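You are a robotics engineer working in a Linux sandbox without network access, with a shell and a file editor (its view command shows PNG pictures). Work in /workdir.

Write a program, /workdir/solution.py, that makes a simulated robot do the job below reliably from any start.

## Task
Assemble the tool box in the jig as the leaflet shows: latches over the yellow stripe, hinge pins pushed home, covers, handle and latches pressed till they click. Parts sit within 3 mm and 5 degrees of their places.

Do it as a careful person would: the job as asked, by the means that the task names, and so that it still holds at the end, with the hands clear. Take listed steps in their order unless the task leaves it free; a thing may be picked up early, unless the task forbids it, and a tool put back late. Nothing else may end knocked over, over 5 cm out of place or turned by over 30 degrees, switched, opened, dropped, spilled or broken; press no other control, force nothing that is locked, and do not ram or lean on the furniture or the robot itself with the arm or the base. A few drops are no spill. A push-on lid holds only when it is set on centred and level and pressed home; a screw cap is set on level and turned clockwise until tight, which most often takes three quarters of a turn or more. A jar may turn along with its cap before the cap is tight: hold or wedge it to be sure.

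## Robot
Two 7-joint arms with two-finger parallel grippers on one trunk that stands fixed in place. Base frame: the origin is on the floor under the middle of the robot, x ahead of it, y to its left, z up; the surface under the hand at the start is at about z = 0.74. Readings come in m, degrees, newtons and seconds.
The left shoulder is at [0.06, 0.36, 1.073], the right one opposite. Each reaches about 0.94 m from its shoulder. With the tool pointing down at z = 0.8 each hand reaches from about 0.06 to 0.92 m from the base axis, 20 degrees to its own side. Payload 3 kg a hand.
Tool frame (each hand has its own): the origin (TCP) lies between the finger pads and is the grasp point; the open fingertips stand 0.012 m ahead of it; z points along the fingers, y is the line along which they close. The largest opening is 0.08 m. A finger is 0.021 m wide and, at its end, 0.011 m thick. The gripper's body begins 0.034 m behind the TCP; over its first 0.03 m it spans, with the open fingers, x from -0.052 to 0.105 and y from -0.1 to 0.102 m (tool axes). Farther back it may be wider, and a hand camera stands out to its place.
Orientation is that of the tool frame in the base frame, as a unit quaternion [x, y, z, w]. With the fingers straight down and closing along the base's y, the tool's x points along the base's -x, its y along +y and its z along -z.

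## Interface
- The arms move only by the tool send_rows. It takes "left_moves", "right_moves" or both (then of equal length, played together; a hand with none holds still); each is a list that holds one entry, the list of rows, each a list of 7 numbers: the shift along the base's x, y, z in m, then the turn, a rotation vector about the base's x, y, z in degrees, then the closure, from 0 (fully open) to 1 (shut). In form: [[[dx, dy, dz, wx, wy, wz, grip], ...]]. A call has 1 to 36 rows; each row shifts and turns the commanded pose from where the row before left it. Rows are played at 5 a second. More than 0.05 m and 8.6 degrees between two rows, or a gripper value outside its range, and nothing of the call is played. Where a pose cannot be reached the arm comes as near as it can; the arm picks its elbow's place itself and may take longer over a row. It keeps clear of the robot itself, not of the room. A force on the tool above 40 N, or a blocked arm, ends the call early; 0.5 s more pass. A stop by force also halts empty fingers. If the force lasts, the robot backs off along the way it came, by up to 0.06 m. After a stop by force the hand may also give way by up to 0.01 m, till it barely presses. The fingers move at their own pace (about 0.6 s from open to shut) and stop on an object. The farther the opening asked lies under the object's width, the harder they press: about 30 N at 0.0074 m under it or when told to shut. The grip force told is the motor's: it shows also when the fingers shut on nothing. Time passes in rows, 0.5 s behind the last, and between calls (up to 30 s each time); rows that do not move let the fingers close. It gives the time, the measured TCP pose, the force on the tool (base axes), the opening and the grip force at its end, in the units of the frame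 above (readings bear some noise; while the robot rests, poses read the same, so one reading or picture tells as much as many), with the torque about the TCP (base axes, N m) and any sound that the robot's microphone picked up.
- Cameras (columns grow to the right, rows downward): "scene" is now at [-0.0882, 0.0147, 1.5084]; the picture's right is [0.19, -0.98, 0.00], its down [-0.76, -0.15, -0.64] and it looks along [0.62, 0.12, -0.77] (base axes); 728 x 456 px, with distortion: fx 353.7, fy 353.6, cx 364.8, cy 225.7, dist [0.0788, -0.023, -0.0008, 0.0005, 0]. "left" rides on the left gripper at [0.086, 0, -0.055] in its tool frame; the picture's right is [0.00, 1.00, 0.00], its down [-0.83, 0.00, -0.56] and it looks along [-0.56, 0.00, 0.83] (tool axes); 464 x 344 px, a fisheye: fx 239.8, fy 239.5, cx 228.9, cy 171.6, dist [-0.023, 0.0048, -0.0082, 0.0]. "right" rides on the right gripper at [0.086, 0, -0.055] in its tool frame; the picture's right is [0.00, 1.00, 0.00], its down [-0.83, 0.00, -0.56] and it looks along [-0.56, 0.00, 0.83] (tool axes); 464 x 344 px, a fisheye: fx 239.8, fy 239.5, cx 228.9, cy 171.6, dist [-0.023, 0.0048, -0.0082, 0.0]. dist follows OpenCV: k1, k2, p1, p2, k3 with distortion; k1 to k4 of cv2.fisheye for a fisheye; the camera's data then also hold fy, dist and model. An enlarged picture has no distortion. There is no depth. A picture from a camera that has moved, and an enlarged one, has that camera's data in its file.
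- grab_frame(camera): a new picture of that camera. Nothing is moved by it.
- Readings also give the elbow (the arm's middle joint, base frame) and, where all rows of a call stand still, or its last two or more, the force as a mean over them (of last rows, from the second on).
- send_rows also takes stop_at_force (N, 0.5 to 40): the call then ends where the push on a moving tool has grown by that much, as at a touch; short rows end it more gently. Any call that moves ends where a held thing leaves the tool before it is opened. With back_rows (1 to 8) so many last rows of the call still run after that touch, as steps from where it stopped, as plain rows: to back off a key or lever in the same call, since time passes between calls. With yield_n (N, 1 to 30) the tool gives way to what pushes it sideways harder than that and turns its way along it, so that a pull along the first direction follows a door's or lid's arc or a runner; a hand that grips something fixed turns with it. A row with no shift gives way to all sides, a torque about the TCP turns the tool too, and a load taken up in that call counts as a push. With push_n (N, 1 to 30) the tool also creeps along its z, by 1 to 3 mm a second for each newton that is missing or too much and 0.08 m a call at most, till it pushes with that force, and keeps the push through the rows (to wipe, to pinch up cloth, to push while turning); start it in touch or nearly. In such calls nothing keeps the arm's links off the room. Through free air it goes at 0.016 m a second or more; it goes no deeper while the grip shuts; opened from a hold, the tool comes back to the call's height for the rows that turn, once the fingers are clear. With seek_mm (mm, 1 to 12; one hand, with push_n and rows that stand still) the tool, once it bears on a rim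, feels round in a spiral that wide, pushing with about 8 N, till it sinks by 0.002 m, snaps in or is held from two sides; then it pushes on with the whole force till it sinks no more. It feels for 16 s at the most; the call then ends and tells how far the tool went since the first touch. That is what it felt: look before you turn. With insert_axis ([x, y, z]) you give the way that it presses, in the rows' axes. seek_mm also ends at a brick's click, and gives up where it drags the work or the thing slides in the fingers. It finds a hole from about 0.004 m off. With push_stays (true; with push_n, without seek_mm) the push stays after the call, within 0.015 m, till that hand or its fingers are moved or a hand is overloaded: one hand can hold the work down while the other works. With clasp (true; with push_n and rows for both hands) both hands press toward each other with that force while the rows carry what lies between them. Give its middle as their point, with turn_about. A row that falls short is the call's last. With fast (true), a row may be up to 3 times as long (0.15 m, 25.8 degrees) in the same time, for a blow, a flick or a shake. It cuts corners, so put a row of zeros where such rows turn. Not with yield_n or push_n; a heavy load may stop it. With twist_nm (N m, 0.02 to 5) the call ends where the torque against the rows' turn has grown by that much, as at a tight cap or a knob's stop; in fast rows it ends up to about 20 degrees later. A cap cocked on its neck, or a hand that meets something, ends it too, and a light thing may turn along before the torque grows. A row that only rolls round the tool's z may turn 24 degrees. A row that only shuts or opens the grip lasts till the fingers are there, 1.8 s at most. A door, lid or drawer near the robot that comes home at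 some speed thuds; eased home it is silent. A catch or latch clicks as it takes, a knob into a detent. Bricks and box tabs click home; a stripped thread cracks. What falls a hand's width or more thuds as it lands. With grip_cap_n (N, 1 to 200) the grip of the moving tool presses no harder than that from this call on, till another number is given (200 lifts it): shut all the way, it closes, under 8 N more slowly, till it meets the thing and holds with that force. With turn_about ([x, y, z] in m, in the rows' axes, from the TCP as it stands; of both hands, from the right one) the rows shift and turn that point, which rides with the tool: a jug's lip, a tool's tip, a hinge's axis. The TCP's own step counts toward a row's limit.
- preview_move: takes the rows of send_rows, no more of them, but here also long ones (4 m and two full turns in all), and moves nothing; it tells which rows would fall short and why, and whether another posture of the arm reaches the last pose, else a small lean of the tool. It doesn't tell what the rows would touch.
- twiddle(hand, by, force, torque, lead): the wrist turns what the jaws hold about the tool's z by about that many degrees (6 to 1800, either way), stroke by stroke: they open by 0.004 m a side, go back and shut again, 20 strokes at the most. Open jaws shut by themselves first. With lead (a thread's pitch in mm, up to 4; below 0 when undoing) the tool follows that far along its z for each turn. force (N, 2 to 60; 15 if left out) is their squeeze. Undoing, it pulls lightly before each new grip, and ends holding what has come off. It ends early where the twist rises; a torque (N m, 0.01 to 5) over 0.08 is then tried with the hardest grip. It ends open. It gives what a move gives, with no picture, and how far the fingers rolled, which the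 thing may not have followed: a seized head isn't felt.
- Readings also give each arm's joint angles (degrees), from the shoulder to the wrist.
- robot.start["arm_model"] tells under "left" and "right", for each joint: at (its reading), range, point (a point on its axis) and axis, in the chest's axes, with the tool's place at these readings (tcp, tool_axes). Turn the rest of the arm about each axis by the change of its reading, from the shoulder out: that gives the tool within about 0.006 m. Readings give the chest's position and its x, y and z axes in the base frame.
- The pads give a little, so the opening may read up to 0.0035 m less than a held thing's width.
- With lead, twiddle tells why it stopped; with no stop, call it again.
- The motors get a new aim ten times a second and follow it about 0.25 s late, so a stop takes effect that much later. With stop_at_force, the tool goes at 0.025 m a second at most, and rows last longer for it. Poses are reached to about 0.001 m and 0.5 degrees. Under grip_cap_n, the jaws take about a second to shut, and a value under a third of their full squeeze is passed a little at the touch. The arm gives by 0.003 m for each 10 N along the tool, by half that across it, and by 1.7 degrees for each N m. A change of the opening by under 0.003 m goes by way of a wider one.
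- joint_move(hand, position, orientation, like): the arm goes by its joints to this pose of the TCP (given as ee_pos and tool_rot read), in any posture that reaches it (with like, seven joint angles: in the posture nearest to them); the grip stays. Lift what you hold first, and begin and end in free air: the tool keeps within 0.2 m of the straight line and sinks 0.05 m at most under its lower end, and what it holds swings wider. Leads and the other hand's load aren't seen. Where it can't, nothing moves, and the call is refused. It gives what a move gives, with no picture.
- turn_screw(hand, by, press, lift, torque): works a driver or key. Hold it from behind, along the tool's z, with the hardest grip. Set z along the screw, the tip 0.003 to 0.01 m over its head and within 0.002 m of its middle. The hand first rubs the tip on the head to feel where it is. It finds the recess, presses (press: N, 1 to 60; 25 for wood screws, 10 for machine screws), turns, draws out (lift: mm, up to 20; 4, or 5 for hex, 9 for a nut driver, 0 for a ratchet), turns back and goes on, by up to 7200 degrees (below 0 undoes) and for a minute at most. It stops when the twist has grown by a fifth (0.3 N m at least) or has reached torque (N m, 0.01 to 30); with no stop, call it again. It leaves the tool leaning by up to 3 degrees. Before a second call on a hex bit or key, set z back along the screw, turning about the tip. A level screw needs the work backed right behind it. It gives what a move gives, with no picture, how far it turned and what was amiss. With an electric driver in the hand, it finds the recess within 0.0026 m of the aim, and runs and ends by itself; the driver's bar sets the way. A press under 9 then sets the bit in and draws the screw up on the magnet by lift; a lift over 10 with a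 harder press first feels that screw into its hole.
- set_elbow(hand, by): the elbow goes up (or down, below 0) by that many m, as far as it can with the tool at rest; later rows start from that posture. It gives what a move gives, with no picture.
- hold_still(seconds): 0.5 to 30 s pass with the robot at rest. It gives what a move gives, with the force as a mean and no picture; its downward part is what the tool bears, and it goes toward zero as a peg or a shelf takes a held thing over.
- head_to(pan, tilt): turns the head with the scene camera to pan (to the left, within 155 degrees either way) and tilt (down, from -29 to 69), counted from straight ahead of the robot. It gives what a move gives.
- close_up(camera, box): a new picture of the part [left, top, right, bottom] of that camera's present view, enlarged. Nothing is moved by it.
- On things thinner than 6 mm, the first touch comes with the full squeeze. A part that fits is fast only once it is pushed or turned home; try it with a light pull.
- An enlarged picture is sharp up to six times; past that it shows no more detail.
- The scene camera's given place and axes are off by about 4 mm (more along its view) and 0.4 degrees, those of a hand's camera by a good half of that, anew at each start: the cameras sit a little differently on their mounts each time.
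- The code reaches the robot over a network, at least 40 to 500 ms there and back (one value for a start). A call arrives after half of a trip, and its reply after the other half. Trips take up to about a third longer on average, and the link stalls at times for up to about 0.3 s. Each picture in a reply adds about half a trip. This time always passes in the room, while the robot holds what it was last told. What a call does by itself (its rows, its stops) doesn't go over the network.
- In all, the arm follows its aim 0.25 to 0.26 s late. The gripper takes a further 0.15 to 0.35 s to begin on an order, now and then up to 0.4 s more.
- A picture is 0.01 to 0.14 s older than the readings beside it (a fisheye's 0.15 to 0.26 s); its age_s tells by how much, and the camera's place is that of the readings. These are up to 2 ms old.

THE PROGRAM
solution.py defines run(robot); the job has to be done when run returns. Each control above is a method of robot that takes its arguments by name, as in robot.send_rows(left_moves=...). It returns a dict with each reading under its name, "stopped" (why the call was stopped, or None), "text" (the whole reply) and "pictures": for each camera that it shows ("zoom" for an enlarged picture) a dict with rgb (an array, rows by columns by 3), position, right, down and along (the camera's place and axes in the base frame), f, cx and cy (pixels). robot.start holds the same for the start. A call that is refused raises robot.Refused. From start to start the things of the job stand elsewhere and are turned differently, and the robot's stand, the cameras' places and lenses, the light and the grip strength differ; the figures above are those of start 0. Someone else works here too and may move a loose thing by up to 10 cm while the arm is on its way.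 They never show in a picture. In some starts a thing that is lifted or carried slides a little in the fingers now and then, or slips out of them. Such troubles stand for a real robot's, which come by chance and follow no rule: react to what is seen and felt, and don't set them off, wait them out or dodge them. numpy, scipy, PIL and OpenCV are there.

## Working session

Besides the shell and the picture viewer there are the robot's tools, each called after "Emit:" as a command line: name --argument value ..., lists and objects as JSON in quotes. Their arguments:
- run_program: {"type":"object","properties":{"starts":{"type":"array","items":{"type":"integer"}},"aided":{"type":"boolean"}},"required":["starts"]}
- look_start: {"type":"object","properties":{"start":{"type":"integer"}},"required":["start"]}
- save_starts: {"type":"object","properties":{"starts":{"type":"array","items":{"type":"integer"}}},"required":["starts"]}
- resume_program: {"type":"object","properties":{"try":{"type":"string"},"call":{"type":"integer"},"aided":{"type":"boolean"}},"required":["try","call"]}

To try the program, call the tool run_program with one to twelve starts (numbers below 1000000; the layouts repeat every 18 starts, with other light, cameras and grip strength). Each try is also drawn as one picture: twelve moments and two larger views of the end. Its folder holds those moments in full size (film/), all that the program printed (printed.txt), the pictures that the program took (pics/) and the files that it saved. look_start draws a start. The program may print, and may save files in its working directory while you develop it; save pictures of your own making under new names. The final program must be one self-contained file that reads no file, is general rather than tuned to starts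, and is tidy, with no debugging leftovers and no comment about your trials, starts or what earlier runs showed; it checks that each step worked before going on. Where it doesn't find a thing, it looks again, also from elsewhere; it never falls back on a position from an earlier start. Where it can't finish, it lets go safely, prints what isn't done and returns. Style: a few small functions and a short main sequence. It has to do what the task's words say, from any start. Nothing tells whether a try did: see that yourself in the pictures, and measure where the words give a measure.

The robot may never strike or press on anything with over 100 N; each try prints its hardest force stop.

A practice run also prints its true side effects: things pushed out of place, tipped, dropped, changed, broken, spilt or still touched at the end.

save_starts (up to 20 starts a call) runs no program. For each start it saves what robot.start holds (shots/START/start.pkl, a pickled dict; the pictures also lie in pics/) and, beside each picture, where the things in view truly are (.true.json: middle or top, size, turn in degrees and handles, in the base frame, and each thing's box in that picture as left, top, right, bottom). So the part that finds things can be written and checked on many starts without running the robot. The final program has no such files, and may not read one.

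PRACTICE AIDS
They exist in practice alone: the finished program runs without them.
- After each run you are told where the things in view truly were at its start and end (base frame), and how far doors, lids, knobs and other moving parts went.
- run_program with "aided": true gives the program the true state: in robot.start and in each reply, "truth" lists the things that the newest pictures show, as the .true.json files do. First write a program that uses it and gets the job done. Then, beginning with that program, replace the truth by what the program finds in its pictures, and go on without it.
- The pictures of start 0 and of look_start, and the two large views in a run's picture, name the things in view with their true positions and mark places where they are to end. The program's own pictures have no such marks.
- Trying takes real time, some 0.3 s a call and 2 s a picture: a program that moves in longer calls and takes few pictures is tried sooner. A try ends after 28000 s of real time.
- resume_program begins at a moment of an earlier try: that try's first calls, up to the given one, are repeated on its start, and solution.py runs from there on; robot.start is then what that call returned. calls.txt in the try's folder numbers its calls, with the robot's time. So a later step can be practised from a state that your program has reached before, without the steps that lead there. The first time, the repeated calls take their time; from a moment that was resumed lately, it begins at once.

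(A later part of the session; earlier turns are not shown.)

```bash
cd /workdir && cat src/e_find.py src/f_kinds.py src/g_bench.py
```

```text
# ---------------------------------------------------------------- finding things


def silhouette(view, placed, corner=(0, 0), size=None):
    """The pixels that these models, each at its pose, cover in a window of the view."""
    mask = np.zeros((view.size if size is None else size)[::-1], np.uint8)
    for model, pose in placed:
        for solid in model.solids:
            pixels = np.clip(view.pixels(place_of(pose, solid.corners)) - corner, -4000, 4000)
            cv2.fillConvexPoly(mask, cv2.convexHull(np.rint(4 * pixels).astype(np.int32)), 1, shift=2)
    return mask


def grown(mask, by):
    return cv2.dilate(mask, cv2.getStructuringElement(cv2.MORPH_ELLIPSE, (2 * by + 1, 2 * by + 1)))


def upright_frame(model, pose):
    """A frame along the base's axes in the middle of the model."""
    return shift(*place_of(pose, model.middle))


class Evidence:
    """Where a view shows a model's colour that no known thing explains."""

    def __init__(self, view, model, known):
        self.view, self.model = view, model
        like = view.likeness(model.colour)
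        own = grown(silhouette(view, [(m, p) for m, p in known if model.colour in (m.colour, "grey")]), 2)
        hidden = silhouette(view, [(m, p) for m, p in known + hand_in(view) if m not in (PLATE, STRIPE)])
        self.free = like * (1 - own)
        self.inside = np.where(hidden | own, self.free, 2 * like - 1)

    def spots(self, count, height, allowed):
        """Points at that height where most of the colour lies together."""
        distance = np.linalg.norm(self.view.ground(self.view.size / 2, height) - self.view.pose[:3, 3])
        radius = max(2, int(0.6 * np.median(self.model.half) * self.view.f / distance))
        dense = cv2.blur(cv2.blur(self.free, (radius + 1,) * 2), (radius + 1,) * 2)
        spots = []
        while len(spots) < count and dense.max() > 0.1:
            at = cv2.minMaxLoc(dense)[3]
            cv2.circle(dense, at, 3 * radius, 0, -1)
            spots += [spot for spot in [self.view.ground(at, height)] if allowed(spot)]
        return spots

    def slide(self, pose, reach):
        """Slides the silhouette over the picture by up to reach; gives the best score and the pose for it."""
        view = self.view
        pixels, middle = view.pixels(place_of(pose, self.model.corners)), place_of(pose, self.model.middle)
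        reach = int(reach * view.f / np.linalg.norm(middle - view.pose[:3, 3]))
        corner = np.floor(pixels.min(0)).astype(int) - 5
        size = np.minimum(np.ceil(pixels.max(0)).astype(int) + 6 - corner, view.size)
        mask = silhouette(view, [(self.model, pose)], corner, size)
        move = np.float32([[1, 0, reach - corner[0]], [0, 1, reach - corner[1]]])
        scores = sum(cv2.matchTemplate(cv2.warpAffine(image, move, size + 2 * reach), np.float32(shape), cv2.TM_CCORR)
                     for image, shape in ((self.inside, mask), (-self.free, grown(mask, 4) - grown(mask, 1))))
        _, best, _, at = cv2.minMaxLoc(scores)
        there = view.ground(view.pixels(middle) + at - reach, middle[2])
        return best / max(mask.sum(), 1), shift(*there - middle) @ pose

    def guesses(self, rests, count, allowed):
        """Scores and poses, the best first, for the model resting in one of these ways."""
        found = []
        for spot in self.spots(count, place_of(rests[0], self.model.middle)[2], allowed):
            for rest in rests:
                middle = place_of(rest, self.model.middle)
                there = self.view.ground(self.view.pixels(spot), middle[2])
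                found.append(self.slide(shift(*there - middle) @ rest, 0.6 * self.model.radius))
        return sorted((g for g in found if allowed(place_of(g[1], self.model.middle))), key=lambda g: -g[0])


def resting(model, rotations, span=360, height=TABLE_Z):
    """The model on the table in each of these ways, at every tenth degree of that span."""
    poses = [shift(z=height - place_of(rotation, model.corners)[:, 2].min()) @ rotation for rotation in rotations]
    return [turn(z=yaw) @ pose for pose in poses for yaw in range(0, span, 10)]


def find_jig(view):
    """The jig's rough pose: a long, narrow yellow patch with the red blocks beside it."""
    blocks, found = Evidence(view, JIG, []), [(0.0, None)]
    for contour in cv2.findContours(np.uint8(view.likeness("yellow") > 0.4), cv2.RETR_LIST, cv2.CHAIN_APPROX_NONE)[0]:
        points = np.float32([view.ground(pixel, TABLE_Z + 12)[:2] for pixel in contour[:, 0]])
        middle, (length, width), angle = cv2.minAreaRect(points)
        if 50 < max(length, width) < 230 and min(length, width) < 30:
            for yaw, off in product((0, 180), (-4, 0, 4)):
                pose = shift(*middle, TABLE_Z + 12) @ turn(z=angle + 90 * (width > length) + yaw + off)
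                found.append(blocks.slide(pose @ shift(y=-STRIPE.middle[1]), 80))
    return max(found, key=lambda guess: guess[0])[1]


def sharpest(views, model, pose):
    """The view that shows the model there largest, of those that show it whole."""
    def worth(view):
        pixels = view.pixels(place_of(pose, model.points))
        return np.mean(((pixels > 0) & (pixels < view.size)).all(1)) ** 4 * view.f
    return max(views, key=worth)


def refit(model, pose, views, known, spread=3.0):
    """Fits a model that rests near this pose. Its size in the picture may be off; its height is kept."""
    view = sharpest(views, model, pose)
    found = fit(model, pose, [view], (spread, spread, 3, 0.2, 0.2, 4), known, upright_frame(model, pose))
    middle = place_of(found.pose, model.middle)
    level = view.ground(view.pixels(middle), place_of(pose, model.middle)[2])
    return found._replace(pose=shift(*level - middle) @ found.pose)


def find(model, rests, views, known, allowed, least=0.6):
    """The best pose for the model in the first view, checked by its edges; None if it isn't there."""
    guesses, tried, best = Evidence(views[0], model, known).guesses(rests, 8, allowed), [], (least, None)
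    for score, pose in guesses:
        gaps = [apart(pose, other, model.middle) for other in tried]
        if len(tried) < 6 and score > max(0, guesses[0][0] - 0.3) and all(far > 20 or angle > 35 for far, angle in gaps):
            tried.append(pose)
            found = refit(model, pose, views, known, max(3.0, model.radius / 25))
            best = max(best, (found.outline + found.inner + 0.3 * score, found.pose), key=lambda pair: pair[0])
    return best[1]


# ---------------------------------------------------------------- the parts, their grips and their places

UPRIGHT = np.eye(4)
ONE_WAY, TWO_WAYS = (UPRIGHT,), (UPRIGHT, turn(z=180))
TILTS = (0, -12, 12, -24, 24, -36, 36)
Grip = namedtuple("Grip", "tool width cost")


def pinches(tips, across, way, width, cost=0.0, tilts=TILTS):
    """Grips that close across one axis and reach along the way as far as one of these tips."""
    found = []
    for tip, side, tilt in product(tips, SIDES, tilts):
        tool = shift(*(np.array(tip) - way * 10.5 * np.sin(np.radians(abs(tilt)))))
        tool[:3, :3] = np.c_[np.cross(side * across, way), side * across, way]
        found.append(Grip(tool @ turn(y=tilt) @ shift(z=-12), width, cost + (tilt / 25) ** 2))
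    return found


def wall_grips(z):
    """Grips on the walls of the body or the lid; those near the middle keep it level best."""
    return [grip for s in SIDES for grip in (
        pinches([(0, s * 63.5, z)], Y, -Z, 2.5) + pinches([(x, s * 63.5, z) for x in both(25)], Y, -Z, 2.5, 2)
        + pinches([(s * 128.5, y, z) for y in (-30, 0, 30)], X, -Z, 2.5, 12))]


def pin_grips(corner, width):
    """Grips from above or aslant from behind, with the fingers' foremost corner at this point."""
    return [Grip(shift(*corner) @ turn(y=-tilt) @ shift(-10.5, 0, 12) @ turn(z=spin) @ DOWN, width,
                 (tilt / 25) ** 2 + spin / 180) for tilt in (0, 12, 24, 36) for spin in (0, 180)]


def presses(point):
    """Ways for the shut fingers to bear down on this point."""
    return [grip for across in (X, Y) for grip in pinches([point], across, -Z, 0, tilts=TILTS[:5])]


class Kind:
    """What is known of a kind of part.

    twins: the turns that leave it as it was; rests: the ways it lies on the table; way: the direction in which it
    goes in; lead: how far before its place it begins to enter; short: how far before its place the fingers let go;
    pushes: the ways in which the shut fingers then push it home."""

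    def __init__(self, name, model, grips, twins, lead, rests=ONE_WAY, way=-Z, short=0.0, pushes=()):
        self.name, self.model, self.grips, self.twins, self.rests = name, model, grips, twins, rests
        self.lead, self.way, self.short, self.pushes = lead, way, short, pushes


KINDS = {kind.name: kind for kind in (
    Kind("body", BODY, wall_grips(48), ONE_WAY, 22),
    Kind("lid", LID, wall_grips(13) + pinches([(x, 0, 13) for x in both(72.3)], X, -Z, 2.6, 2), ONE_WAY, 24),
    *(Kind(colour + " cup", CUPS[colour], pinches([(0, 0, 41)], X, -Z, 2.5), TWO_WAYS, 68) for colour in CUPS),
    Kind("cover", COVER, pinches([(0, 0, 9.5)], X, -Z, 11.6), TWO_WAYS, 10, pushes=presses((0, 0, 21))),
    Kind("holder", HOLDER, pinches([(0, 0, 5)], X, -Z, 22), TWO_WAYS, 28, short=7, pushes=presses((0, 0, 14))),
    Kind("divider", DIVIDER, pinches([(0, 0, 39)], X, -Z, 3), TWO_WAYS, 68, rests=()),
    Kind("pin", PIN, pin_grips((1.5, 0, -6), 11), [turn(x=roll) for roll in range(0, 360, 10)], 43,
         way=X, short=7.5, pushes=pin_grips((-12, 0, -1), 0)),
    Kind("handle", HANDLE, pinches([(0, 0, 32)], Y, -Z, 21.2) + pinches([(0, 0, 38)], Y, -Z, 21.2, 2), TWO_WAYS, 16,
         pushes=presses((0, 0, 49))),
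    Kind("latch", LATCH, pinches([(0, 1.85, -11)], Y, -Z, 3.7) + pinches([(0, 1.2, -29)], X, -Y, 40)
         + pinches([(0, 5, -23.3)], Z, -Y, 12.7, 2), ONE_WAY, 45, rests=(turn(x=90),), pushes=presses((0, 1.85, 0))))}

LID_SEAT = shift(z=64.6)
# The leaflet's steps: the kind of part, what it goes into, and its pose there.
STEPS = [("body", "jig", UPRIGHT),
         *(("divider", "body", shift(s * 43, 0, 2.5)) for s in SIDES),
         *((("yellow" if s < 0 else "red") + " cup", "body", shift(s * 87, -t * 31, 2.5)) for s, t in CORNERS),
         ("lid", "body", LID_SEAT),
         *(("pin", "body", shift(s * 125, 74.2, 80.8) @ turn(z=90 + s * 90)) for s in SIDES),
         *(("holder", "lid", shift(s * 100.8, 0, 7.5)) for s in SIDES),
         *(("cover", "lid", shift(s * 100.6, 0, 27)) for s in SIDES),
         ("handle", "lid", shift(z=7.5)),
         *(("latch", "lid", shift(s * 75.25, -79.7, 46.7)) for s in SIDES)]


# ---------------------------------------------------------------- the bench: what lies where, and moving over it


class Trouble(Exception):
    """Something is not as it should be; the step is taken up again after a new look."""


class Thing:
    """A part (with its kind) or a fixture (without); a part is loose until it sits in the box."""

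    def __init__(self, model, pose, kind=None):
        self.model, self.pose, self.kind, self.loose = model, pose, kind, kind is not None

    @property
    def corners(self):
        return place_of(self.pose, self.model.corners)

    @property
    def middle(self):
        return place_of(self.pose, self.model.middle)


class Bench:
    def __init__(self, robot):
        self.robot, self.things, self.named = robot, [], {}
        self.arms = [Arm(robot, "left"), Arm(robot, "right")]
        self.head_fix, self.extent = np.eye(4), None

    def add(self, model, pose, kind=None):
        self.things.append(Thing(model, pose, kind))
        return self.things[-1]

    def around(self, *left_out):
        """Models and poses of all things but these and those in the hands."""
        left_out += tuple(arm.load for arm in self.arms)
        return [(thing.model, thing.pose) for thing in self.things if thing not in left_out]

    def other(self, arm):
        return self.arms[1 - self.arms.index(arm)]

    def of_kind(self, kind):
        return [thing for thing in self.things if thing.kind is kind]

    def square(self, pose=UPRIGHT):
        """A pose on the table at that place, square to the jig."""
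        return shift(*pose[:2, 3], TABLE_Z) @ turn(z=yaw_of(self.named["jig"].pose))

    def on_table(self, point):
        x, y, _ = place_of(inv(self.named["jig"].pose), point)
        return abs(x) < 650 and -310 < y < 290


def shapes(arm, tool):
    """The models and poses of a hand and its load, were the tool there."""
    hand = [(hand_model(round(max(arm.asked, arm.opening))), tool)]
    return hand + ([(arm.load.model, tool @ arm.hold)] if arm.load else [])


def lowest(placed):
    return min(place_of(pose, model.corners)[:, 2].min() for model, pose in placed)


def raised(arm, tool, floor):
    return shift(z=max(0, floor - lowest(shapes(arm, tool)))) @ tool


def travel(bench, arm, goal):
    """Takes a hand and its load to the goal: up, across above all parts and clear of the leaflet, and down."""
    start, (far, angle) = arm.tool, apart(arm.tool, goal)
    leaflet = [(model, pose) for model, pose in bench.around() if model is LEAFLET]
    floor = max([TABLE_Z + 105] + [t.corners[:, 2].max() + 15 for t in bench.things if not t.loose and t.model is not LEAFLET])
    route = []
    for back in (0, 60, 120, 180) if far > 25 or angle > 8 else ():
        corners = [shift(x=-by) @ raised(arm, pose, floor) for pose, by in ((start, 0), (start, back), (goal, back), (goal, 0))]
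        route = corners[:1] + [raised(arm, pose, floor) for a, b in zip(corners, corners[1:])
                               if apart(a, b) > (1e-6, 1) for pose in arm.path(a, b)]
        gaps = [min(clearance(model, pose, leaflet, 25) for model, pose in shapes(arm, tool)) for tool in route]
        if min(gaps) >= min(gaps[0], gaps[-1]) - 2:
            break
    if not arm.go(*route, goal, rest=2):
        raise Trouble("the %s hand was stopped on its way" % arm.name)


def park(bench, *arms):
    for arm in arms:
        if apart(arm.tool, arm.home)[0] > 30:
            travel(bench, arm, arm.home)


def viewpoint(arm, point, spin=0.0, distance=260.0):
    """A tool pose from which the hand's camera looks at the point, and the arm's strain there."""
    heading = np.arctan2(*(point - arm.shoulder)[1::-1])
    poses = []
    for lean in range(0, 50, 5):
        tool = tool_pose((0, 0, 0), np.degrees(heading) + spin, lean * np.array([np.sin(heading), -np.cos(heading)]))
        poses.append(shift(*point - place_of(tool @ arm.mount, (0, -0.2 * distance, distance))) @ tool)
    costs = arm.strain(np.array(poses)) + np.arange(len(poses)) * 0.3
    return poses[np.argmin(costs)], costs.min()


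def head_views(bench):
    """With the arms out of the way: a view of all that is within reach, and three closer ones."""
    park(bench, *bench.arms)
    lens, views = bench.robot.start["pictures"]["scene"], []
    for xs, ys in (((300, 1080), both(720)), ((300, 1050), (150, 720)), ((300, 900), both(300)), ((300, 1050), (-720, -150))):
        box = box_round(lens, camera_pose(lens), list(product(xs, ys, (TABLE_Z, TABLE_Z + 60))), 100)
        picture = bench.robot.close_up(camera="scene", box=box)["pictures"]["zoom"]
        views.append(View(picture, bench.head_fix @ camera_pose(picture)))
    return views


def calibrate(bench):
    """Fits the hand cameras' mounts and the jig's pose to views of the jig from several sides."""
    jig, shots = bench.named["jig"], []
    for arm in bench.arms:
        for spin, x, distance in ((-70, 0, 270), (0, -110, 190), (0, 110, 190), (70, 0, 270)):
            tool, strain = viewpoint(arm, place_of(jig.pose, (x, -20, 0)), spin - 30 * arm.side, distance)
            if np.isfinite(strain):
                travel(bench, arm, raised(arm, tool, TABLE_Z + 105))
                view = arm.look(jig.corners)
                found = fit(JIG, jig.pose, [view], (4, 4, 3, 0.5, 0.5, 1), bench.around(jig))
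                shots.append((bench.arms.index(arm), Edges(view, JIG, found.pose, bench.around(jig) + hand_in(view), 2), found))
        park(bench, arm)
    shots = [(k, edges, found.pose, *edges.trust(2.0)) for k, edges, found in shots if found.outline > 0.3]
    spread = np.array([3, 3, 3, 0.4, 0.4, 0.4, 0.005] * 2 + [10, 10, 0.2, 0.03, 0.03, 1])

    def misfit(values):
        errors = [values / spread]
        for k, edges, pose, offsets, weights in shots:
            view, own = edges.view, values[7 * k:7 * k + 7]
            seen = view.pose @ inv(view.pose @ nudge(own[:6])) @ jig.pose @ nudge(values[14:]) @ inv(pose)
            pixels = view.centre + (view.pixels(place_of(seen, edges.points)) - view.centre) * (1 + own[6])
            errors.append((np.sum((pixels - edges.pixels) * edges.normals, 1) - offsets) * np.sqrt(weights))
        return np.concatenate(errors)

    values = least_squares(misfit, np.zeros(20), x_scale=spread, loss="soft_l1").x
    for arm, own in zip(bench.arms, values[:14].reshape(2, 7)):
        arm.mount, arm.zoom = arm.mount @ nudge(own[:6]), arm.zoom * (1 + own[6])
    for thing in bench.things[:3]:
        thing.pose = thing.pose @ nudge(values[14:])


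def find_station(bench, views):
    """Finds the jig and the leaflet, and brings all three cameras to agree on the jig."""
    pose = find_jig(views[0])
    if pose is None:
        raise Trouble("the jig is not in sight")
    pose = refit(JIG, pose, views, []).pose
    seen = fit(JIG, pose, [sharpest(views, JIG, pose)], (4, 4, 8, 0.02, 0.02, 1)).pose
    pose = shift(*pose[:2, 3], TABLE_Z + 12) @ turn(z=yaw_of(pose))
    jig, _, _ = (bench.add(model, pose) for model in (JIG, PLATE, STRIPE))
    bench.named["jig"] = jig
    behind = Evidence(views[0], LEAFLET, []).guesses([bench.square()], 4, lambda at: 0 < place_of(inv(pose), at)[1] < 500)
    for _, guess in behind[:1]:
        bench.add(LEAFLET, fit(LEAFLET, guess, views[:1], (15, 15, 1, 0.3, 0.3, 4)).pose)
    calibrate(bench)
    bench.head_fix = jig.pose @ inv(seen)
    for view in views:
        view.pose = bench.head_fix @ view.pose


def find_pin_block(bench, views):
    """The dark block from which two red heads stand out, and the pins in it."""
    guesses = Evidence(views[0], PIN_BLOCK, bench.around()).guesses([bench.square()], 8, bench.on_table)
    fits = [refit(PIN_HEADS, pose, views, bench.around(), 4) for _, pose in guesses]
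    redness = [Evidence(views[2], PIN_HEADS, bench.around()).slide(found.pose, 2)[0] + found.outline for found in fits]
    if fits and max(redness) > 0.5:
        stand = bench.add(PIN_BLOCK, bench.square(fits[np.argmax(redness)].pose))
        for s in SIDES:
            bench.add(PIN, stand.pose @ shift(s * 22, -19, 25.8) @ turn(z=90), KINDS["pin"])


def find_rail(bench, views):
    """The grey rail, which stands in a row with the other stands."""
    for row in [inv(pose) for model, pose in bench.around() if model is PIN_BLOCK]:
        pose = find(RAIL, [bench.square()], views[2:3], bench.around(), lambda at: abs(place_of(row, at)[1]) < 45, 0.3)
        if pose is not None:
            bench.add(RAIL, bench.square(pose))


def find_parts(bench, kind, views):
    """Adds the parts of this kind that are missing from the bench and that the views show."""
    rests = resting(kind.model, kind.rests, 360 // min(2, len(kind.twins)))
    if kind.model is DIVIDER:
        rests += [shift(z=4) @ bench.square()]
    if kind.model is LATCH:
        rests += [shift(z=66.4) @ bench.square() @ twin for twin in TWO_WAYS]
    for _ in range(sum(name == kind.name for name, _, _ in STEPS) - len(bench.of_kind(kind))):
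        pose = find(kind.model, rests, views, bench.around(), bench.on_table)
        if pose is not None:
            bench.add(kind.model, pose, kind)


def first_survey(bench, views):
    """Finds the parts and their stands, the large ones first."""
    for name in ("body", "lid", "yellow cup", "red cup", "cover", "holder", "divider", "handle"):
        find_parts(bench, KINDS[name], views)
    dividers = [thing.pose for thing in bench.of_kind(KINDS["divider"])]
    if len(dividers) == 2:
        bench.add(RACK, bench.square(np.mean(dividers, 0)))
    find_pin_block(bench, views)
    find_rail(bench, views)
    find_parts(bench, KINDS["latch"], views)
    spread = place_of(inv(bench.named["jig"].pose), np.vstack([thing.corners for thing in bench.things]))[:, :2]
    bench.extent = np.array([spread.min(0), np.minimum(spread.max(0), (np.inf, 200))])
```

```bash
cd /workdir && cat src/h_plan.py src/i_work.py src/j_main.py
```

```text
# ---------------------------------------------------------------- choosing arms, grips and ways

Hold = namedtuple("Hold", "cost arm grip pose")
Way = namedtuple("Way", "cost put meeting", defaults=[None])
Route = namedtuple("Route", "cost pick way stopover", defaults=[False])
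NO_ROUTE = Route(np.inf, None, None)
DETOUR_COST = 9.0


def cheapest(options, default=None):
    return min(options, key=lambda option: option[0], default=default)


def crowding(grip, pose, others, sweep):
    """A cost for how near the open hand comes to the table and to other things, there and along the sweep."""
    hand, tool = hand_model(round(grip.width + 6 * (grip.width > 0))), pose @ grip.tool
    if lowest([(hand, tool)]) < TABLE_Z + 0.7:
        return np.inf
    gap = min(clearance(hand, shift(*k * sweep) @ tool, others, 8) for k in ((0, 0.5, 1) if sweep.any() else (0,)))
    return (8 - gap) ** 2 / 12 if gap > 0.4 else np.inf


def holds(bench, grips, poses, others=None, sweep=np.zeros(3)):
    """For each arm and grip, the cheapest hold on a part at one of these poses."""
    best, tools = {}, np.array(poses)[:, None] @ np.array([grip.tool for grip in grips])
    costs = np.array([arm.strain(tools) for arm in bench.arms]) + (1 + tools[..., 2, 2]) * 4
    costs[:, tools[..., 2, 2] > -0.6] = np.inf
    for p, g in np.argwhere(np.isfinite(costs).any(0)):
        crowd = 0 if others is None else crowding(grips[g], poses[p], others, sweep)
        for arm, cost in zip(bench.arms, costs[:, p, g] + crowd + grips[g].cost / 2):
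            if cost < best.get((arm, g), (np.inf,))[0]:
                best[arm, g] = Hold(cost, arm, grips[g], poses[p])
    return best


def way_out(bench, part):
    """The pull that frees a part before it can be lifted."""
    stands = [(model, pose) for model, pose in bench.around() if model is PIN_BLOCK]
    stuck = part.model is PIN and clearance(PIN, part.pose, stands) < -3
    return -43 * part.pose[:3, 0] * stuck


def picks(bench, part, others):
    poses = [part.pose @ twin for twin in part.kind.twins]
    return holds(bench, part.kind.grips, poses, others + [(part.model, part.pose)] * (part.model in (BODY, LID)),
                 way_out(bench, part))


def puts(bench, part, place):
    """Holds with which the part can be let go at its place."""
    kind, back = part.kind, shift(*-part.kind.short * part.kind.way)
    return holds(bench, kind.grips, [place @ back @ twin for twin in kind.twins], bench.around(part))


def meeting_place(bench, giver, grip, put):
    """The cost and the part's pose for passing it from hand to hand, over the table in front of the jig."""
    first, second = grip.tool[:3, 2], put.grip.tool[:3, 2]
    hands = hand_model(round(grip.width + 10)), hand_model(round(put.grip.width + 14))
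    if first @ second > 0.2 or clearance(hands[0], grip.tool, [(hands[1], put.grip.tool)]) < 7:
        return np.inf, None
    level = Rotation.align_vectors([-Z, -giver.side * Y], [unit(first + second), unit(first - second)])[0]
    level, jig = nudge(np.r_[0, 0, 0, level.as_rotvec(degrees=True)]), bench.named["jig"].pose
    poses = np.array([shift(jig[0, 3] - 175, y, TABLE_Z + 170) @ turn(z=yaw) @ turn(x=tilt) @ level
                      for y, yaw, tilt in product((-60, 0, 60), range(-60, 61, 15), (-20, -10, 0, 10, 20))])
    costs = giver.strain(poses @ grip.tool) + put.arm.strain(poses @ put.grip.tool)
    return costs.min(), poses[np.argmin(costs)]


def ways_on(bench, kind, ends):
    """For each arm and grip, the cheapest way to one of these ends: straight, or through the other hand."""
    ways = {key: Way(put.cost, put) for key, put in ends.items()}
    for arm, (g, grip) in product(bench.arms, enumerate(kind.grips)):
        for put in sorted((put for put in ends.values() if put.arm is not arm), key=lambda put: put.cost)[:6]:
            if (arm, g) not in ends and grip.tool[:3, 2] @ put.grip.tool[:3, 2] < 0.2:
                cost, pose = meeting_place(bench, arm, grip, put)
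                way = Way(put.cost + grip.cost / 2 + cost + 2, put, pose)
                ways[arm, g] = cheapest([ways.get((arm, g), way), way])
    return ways


def best_route(starts, ways):
    return cheapest([Route(pick.cost + ways[key].cost, pick, ways[key]) for key, pick in starts.items() if key in ways], NO_ROUTE)


def footprint(model, pose, corner, cell):
    return cv2.convexHull(np.int32(np.rint((place_of(pose, model.corners)[:, :2] - corner) / cell)))


def free_spots(bench, part, cell=5):
    """Costs and poses for laying the part down within the spread of the other things, away from the box."""
    jig, (low, high) = bench.named["jig"].pose, bench.extent + [[-15], [15]]
    free = np.zeros(np.int32((high - low) / cell)[::-1], np.uint8)
    free[1:-1, 1:-1] = 1
    for model, pose in bench.around(part) + [(FINISHED_BOX, jig @ shift(30 * s, 30 * t)) for s, t in CORNERS]:
        cv2.fillConvexPoly(free, footprint(model, inv(jig) @ pose, low, cell), 0)
    room = cell * cv2.distanceTransform(free, cv2.DIST_L2, 5)
    rest = cheapest([(-rotation[2, :3] @ part.pose[2, :3], rotation) for rotation in part.kind.rests])[1]
    spots, reach = [], int(part.model.radius / cell) + 1
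    for pose in resting(part.model, [rest], height=TABLE_Z - jig[2, 3])[::3]:
        pose = shift(*-place_of(pose, part.model.middle)[:2]) @ pose
        shape = cv2.fillConvexPoly(np.zeros((2 * reach + 1,) * 2, np.uint8), footprint(part.model, pose, -reach * cell, cell), 1)
        spare = cv2.erode(room, shape)
        costs = np.where(spare > 14, (45 - spare).clip(0) / 8, np.inf) + np.abs(low[0] + cell * np.arange(spare.shape[1])) / 400
        for _ in range(10):
            cost, _, at, _ = cv2.minMaxLoc(costs)
            if cost < 99:
                spots.append((cost, jig @ shift(*low + cell * np.array(at)) @ pose))
                cv2.circle(costs, at, 70 // cell, 99, -1)
    return spots


def stopover(bench, part, starts, ways, most=np.inf):
    """The cheapest route that lays the part down on a free spot, from where it can go on by one of the ways."""
    def by(cost, pose, others):
        there = holds(bench, part.kind.grips, [pose], others)
        first = best_route(starts, {key: Way(put.cost, put) for key, put in there.items()})
        onward = min(most, best_route(there, ways).cost)
        return first._replace(cost=DETOUR_COST + cost + first.cost + onward, stopover=True)
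    rough = [(by(*spot, None).cost, spot) for spot in (free_spots(bench, part) if starts else [])]
    others, best = bench.around(part) + [(FINISHED_BOX, bench.named["jig"].pose)], NO_ROUTE
    for cost, spot in sorted(rough, key=lambda pair: pair[0])[:30]:
        if cost + 1 < best.cost:
            best = cheapest([best, by(*spot, others)])
    return best


def plan(bench, parts, place):
    """The part that is best brought to the place, and its route."""
    ways = ways_on(bench, parts[0].kind, puts(bench, parts[0], place))
    starts = {part: picks(bench, part, bench.around(part)) for part in parts}
    routes = [(best_route(starts[part], ways), part) for part in parts]
    if min(route.cost for route, _ in routes) > DETOUR_COST + 6 and parts[0].kind.rests:
        routes += [(stopover(bench, part, starts[part], ways), part) for part in parts]
    return min(routes, key=lambda pair: pair[0].cost + np.linalg.norm(pair[1].middle - place[:3, 3]) / 300)


def plan_aside(bench, part):
    """A route that takes the part out of the way, if it may be to where it is handy later."""
    name, parent, slot = [step for step in STEPS if step[0] == part.kind.name][-len(bench.of_kind(part.kind)):][
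        bench.of_kind(part.kind).index(part)]
    place = bench.named["jig"].pose @ (LID_SEAT if parent == "lid" else UPRIGHT) @ slot
    ways = ways_on(bench, part.kind, holds(bench, part.kind.grips, [place @ twin for twin in part.kind.twins]))
    return stopover(bench, part, picks(bench, part, bench.around(part)), ways, DETOUR_COST), part


def in_the_way(bench, parts):
    """A loose part that keeps the hands from one of these parts."""
    for part, other in product(parts, bench.things):
        near = np.linalg.norm(other.middle - part.middle) < 150 + other.model.radius
        if other.loose and other is not part and near and picks(bench, part, bench.around(part, other)):
            if picks(bench, other, bench.around(other)):
                return other
    return None


def shut_in(bench, model):
    """The loose parts that this model, standing in the jig, would cover or put out of reach."""
    def cost(part, others):
        return cheapest(picks(bench, part, others).values(), NO_ROUTE).cost
    box = [(model, bench.named["jig"].pose)]
    stands = [(thing.model, thing.pose) for thing in bench.things if thing.kind is None]
    gaps = {part: clearance(part.model, part.pose, box, 130) for part in bench.things
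            if part.loose and part.model not in (BODY, LID, DIVIDER, PIN)}
    return [part for part, gap in gaps.items() if gap < 6 or (gap < 130 and cost(part, stands + box) > cost(part, stands) + 9)]


# ---------------------------------------------------------------- taking, passing and fitting parts

SEEN = 0.4


def inspect(bench, arm, part):
    """Fits a loose part, and the things beside it, in a picture from the hand above it."""
    view = arm.look(np.vstack([part.corners, arm.tool[:3, 3] * (1, 1, 0) + (0, 0, TABLE_Z) + 35 * np.array([X, -X, Y, -Y])]))
    others = bench.around(part)
    found = fit(part.model, part.pose, [view], (3, 3, 0.3, 0.2, 0.2, 4), others, upright_frame(part.model, part.pose))
    if found.outline < SEEN:
        raise Trouble("the %s is not where it was" % part.kind.name)
    part.pose = found.pose


def hover_over(arm, part, tool):
    return shift(z=max(TABLE_Z + 72, part.corners[:, 2].max() + 25) - place_of(tool, 12 * Z)[2]) @ tool


def close_on(arm, part, grip):
    """Shuts the fingers, which centres the part between them."""
    error = six_of(inv(arm.tool) @ part.pose @ grip.tool) * (1, 0, 1, 0, 1, 0)
    arm.grip(0)
    if abs(arm.opening + 1 - grip.width) > 4:
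        raise Trouble("the fingers did not close on the %s" % part.kind.name)
    arm.load, arm.hold = part, nudge(error) @ inv(grip.tool)


def pick(bench, part, hold):
    """Takes the part that lies under the hand, and lifts it."""
    arm, tool, pull = hold.arm, hold.pose @ hold.grip.tool, way_out(bench, part)
    arm.settle(hover_over(arm, part, tool), 1.5)
    if not arm.go(shift(z=2) @ tool, step=5, stop_at_force=7):
        raise Trouble("the fingers met something beside the %s" % part.kind.name)
    arm.settle(tool)
    was, part.pose = part.pose, hold.pose
    close_on(arm, part, hold.grip)
    freed = shift(*pull) @ arm.tool
    if not arm.go(freed, shift(z=10) @ freed, step=6) or not arm.go(raised(arm, arm.tool, TABLE_Z + 105)):
        raise Trouble("the %s did not come up" % part.kind.name)


def check_load(bench, arm, view):
    """Fits the part between the fingers, where it may have slid."""
    part = arm.load
    for spread in ((1.5, 0.4, 1.5, 1.5, 2, 0.7), (6, 0.4, 6, 3, 9, 1.5)):
        found = fit(part.model, arm.tool @ arm.hold, [view], spread, bench.around(), arm.tool)
        if found.outline > SEEN:
            arm.hold = inv(arm.tool) @ found.pose
            return
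    raise Trouble("the %s is not between the fingers as it was" % part.kind.name)


def let_go(bench, arm, width, away=Z):
    """Opens the fingers a little and draws the hand away."""
    part, arm.load = arm.load, None
    part.pose = arm.tool @ arm.hold
    arm.grip(width + 7)
    arm.go(shift(*15 * away) @ arm.tool, step=6)


def set_down(bench, hold):
    """Lays the part in the hand on the table."""
    arm, part = hold.arm, hold.arm.load
    travel(bench, arm, raised(arm, hold.pose @ inv(arm.hold), TABLE_Z + 30))
    check_load(bench, arm, arm.look(place_of(arm.tool @ arm.hold, part.model.corners)))
    arm.go(shift(z=-2) @ hold.pose @ inv(arm.hold), step=4, stop_at_force=4)
    let_go(bench, arm, hold.grip.width)
    part.pose = hold.pose


def hand_over(bench, giver, width, way):
    """Passes the part to the other hand."""
    part, taker, grip = giver.load, way.put.arm, way.put.grip
    travel(bench, giver, way.meeting @ inv(giver.hold))
    check_load(bench, giver, giver.look(place_of(giver.tool @ giver.hold, part.model.corners)))
    part.pose, taker.asked = giver.tool @ giver.hold, grip.width + 12
    travel(bench, taker, part.pose @ grip.tool @ shift(z=-130))
    taker.go(part.pose @ grip.tool @ shift(z=-35), step=25, rest=2)
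    found = fit(part.model, part.pose, [taker.look(part.corners)], (1.5, 1.5, 1.5, 1, 1, 1), shapes(giver, giver.tool)[:1])
    if found.outline > SEEN:
        part.pose = found.pose
    taker.settle(part.pose @ grip.tool @ shift(z=-20), 1)
    if not taker.go(part.pose @ grip.tool, step=5, stop_at_force=5):
        raise Trouble("the hands met in passing the %s" % part.kind.name)
    taker.settle(part.pose @ grip.tool)
    close_on(taker, part, grip)
    let_go(bench, giver, width + 4, -giver.tool[:3, 2])
    giver.go(giver.tool @ shift(z=-110))
    park(bench, giver)


def insert(bench, hold, parent, slot):
    """Lines the part in the hand up with its place and slides it in."""
    arm, part = hold.arm, hold.arm.load
    kind, twin = part.kind, inv(parent.pose @ slot @ shift(*-part.kind.short * part.kind.way)) @ hold.pose
    twin = min(kind.twins, key=lambda other: apart(other, twin)[1])

    def tool_at(before):
        return parent.pose @ slot @ shift(*-before * kind.way) @ twin @ inv(arm.hold)

    travel(bench, arm, shift(z=25 if kind.way[2] == 0 else 0) @ tool_at(kind.lead + 12))
    for attempt in range(3):
        arm.go(tool_at(kind.lead + 8), step=8, rest=2, stop_at_force=6)
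        view = arm.look(np.vstack([place_of(pose, part.model.corners) for pose in (arm.tool @ arm.hold, parent.pose @ slot)]))
        check_load(bench, arm, view)
        found = fit(parent.model, parent.pose, [view], (0.7, 0.7, 0.3, 0.1, 0.1, 0.3), bench.around(parent) + shapes(arm, arm.tool)[1:])
        if parent.kind and found.outline + found.inner > SEEN:
            parent.pose = found.pose
        arm.settle(tool_at(kind.lead + 4), 0.4)
        arm.go(tool_at(kind.short - 1.5 * (not kind.short)), step=4, stop_at_force=6)
        left = (inv(parent.pose @ slot) @ arm.tool @ arm.hold)[:3, 3] @ -kind.way - kind.short
        if left < (kind.lead - kind.short) / 2 if kind.pushes else left < 1.5:
            let_go(bench, arm, hold.grip.width)
            return
    raise Trouble("the %s does not go in" % kind.name)


def push_home(bench, part, place):
    """Presses the part in with shut fingers."""
    kind, back = part.kind, -place[:3, :3] @ part.kind.way
    options = holds(bench, kind.pushes, [place @ twin for twin in kind.twins], bench.around(part)).values()
    hold = min(options, key=lambda hold: hold.cost + sum(apart(hold.arm.tool, hold.pose @ hold.grip.tool)) / 20)
    arm, tool, out = hold.arm, hold.pose @ hold.grip.tool, (part.pose - place)[:3, 3] @ back
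    before = shift(*(out + 6) * back) @ tool
    arm.go(shift(z=max(0, 12 + before[2, 3] - arm.tool[2, 3])) @ arm.tool)
    park(bench, bench.other(arm))
    arm.asked = 0
    travel(bench, arm, shift(z=12) @ before)
    arm.grip(0)
    arm.settle(before)
    arm.go(shift(*-14 * back) @ tool, step=3, stop_at_force=25)
    part.pose = shift(*((arm.tool - tool)[:3, 3] @ back) * back) @ place
    arm.go(shift(*6 * back) @ arm.tool, step=6)


def verify(bench, arm, part, place):
    """Looks whether the part sits in its place."""
    arm.go(shift(z=45) @ arm.tool, rest=2)
    found = fit(part.model, part.pose, [arm.look(part.corners)], (1.5, 1.5, 1.5, 1, 1, 1), bench.around(part))
    if found.outline + found.inner > SEEN:
        part.pose = found.pose
    far, angle = min(apart(part.pose, place @ twin, part.model.middle)[::-1] for twin in part.kind.twins)[::-1]
    if far > 2.5 or angle > 6:
        raise Trouble("the %s does not sit in its place" % part.kind.name)


def take(bench, choose):
    """Plans, looks at the chosen part from close by, plans anew if it lies otherwise, and takes it."""
    seen = None
    for _ in range(4):
        route, part = choose()
        if route.cost == np.inf:
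            return route, part
        arm, tool = route.pick.arm, route.pick.pose @ route.pick.grip.tool
        if seen is part and apart(arm.tool, hover_over(arm, part, tool)) < (10, 0) and apart(arm.tool, tool)[1] < 8:
            break
        park(bench, bench.other(arm))
        arm.asked = route.pick.grip.width + 12
        travel(bench, arm, hover_over(arm, part, tool))
        inspect(bench, arm, part)
        seen = part
    pick(bench, part, route.pick)
    return route, part


def set_aside(bench, part):
    route, _ = take(bench, lambda: plan_aside(bench, part))
    if route.cost == np.inf:
        raise Trouble("the %s cannot be moved" % part.kind.name)
    set_down(bench, route.way.put)


def assemble(bench, kind, parent, slot):
    """Brings a part of this kind to its place, by way of the table or the other hand if need be."""
    parts = [part for part in bench.of_kind(kind) if part.loose]
    for _ in range(5):
        route, part = take(bench, lambda: plan(bench, parts, parent.pose @ slot))
        if route.cost == np.inf:
            other = in_the_way(bench, parts)
            if other is None:
                raise Trouble("no %s can be gripped" % kind.name)
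            set_aside(bench, other)
            continue
        if route.way.meeting is not None:
            hand_over(bench, route.pick.arm, route.pick.grip.width, route.way)
        if route.stopover:
            set_down(bench, route.way.put)
            continue
        insert(bench, route.way.put, parent, slot)
        arm = route.way.put.arm
        if kind.pushes:
            push_home(bench, part, parent.pose @ slot)
        verify(bench, min(bench.arms, key=lambda arm: np.linalg.norm(arm.tool[:3, 3] - part.middle)), part, parent.pose @ slot)
        part.loose = False
        bench.named[kind.name] = part
        return
    raise Trouble("the %s could not be brought to its place" % kind.name)


# ---------------------------------------------------------------- the job


def prepare(bench):
    views = head_views(bench)
    find_station(bench, views)
    first_survey(bench, views)


def run(robot):
    bench = Bench(robot)
    prepare(bench)
    for name, parent, slot in STEPS:
        for part in shut_in(bench, BODY if name == "body" else FINISHED_BOX) if name in ("body", "lid") else ():
            set_aside(bench, part)
        assemble(bench, KINDS[name], bench.named[parent], slot)
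    park(bench, *bench.arms)
```

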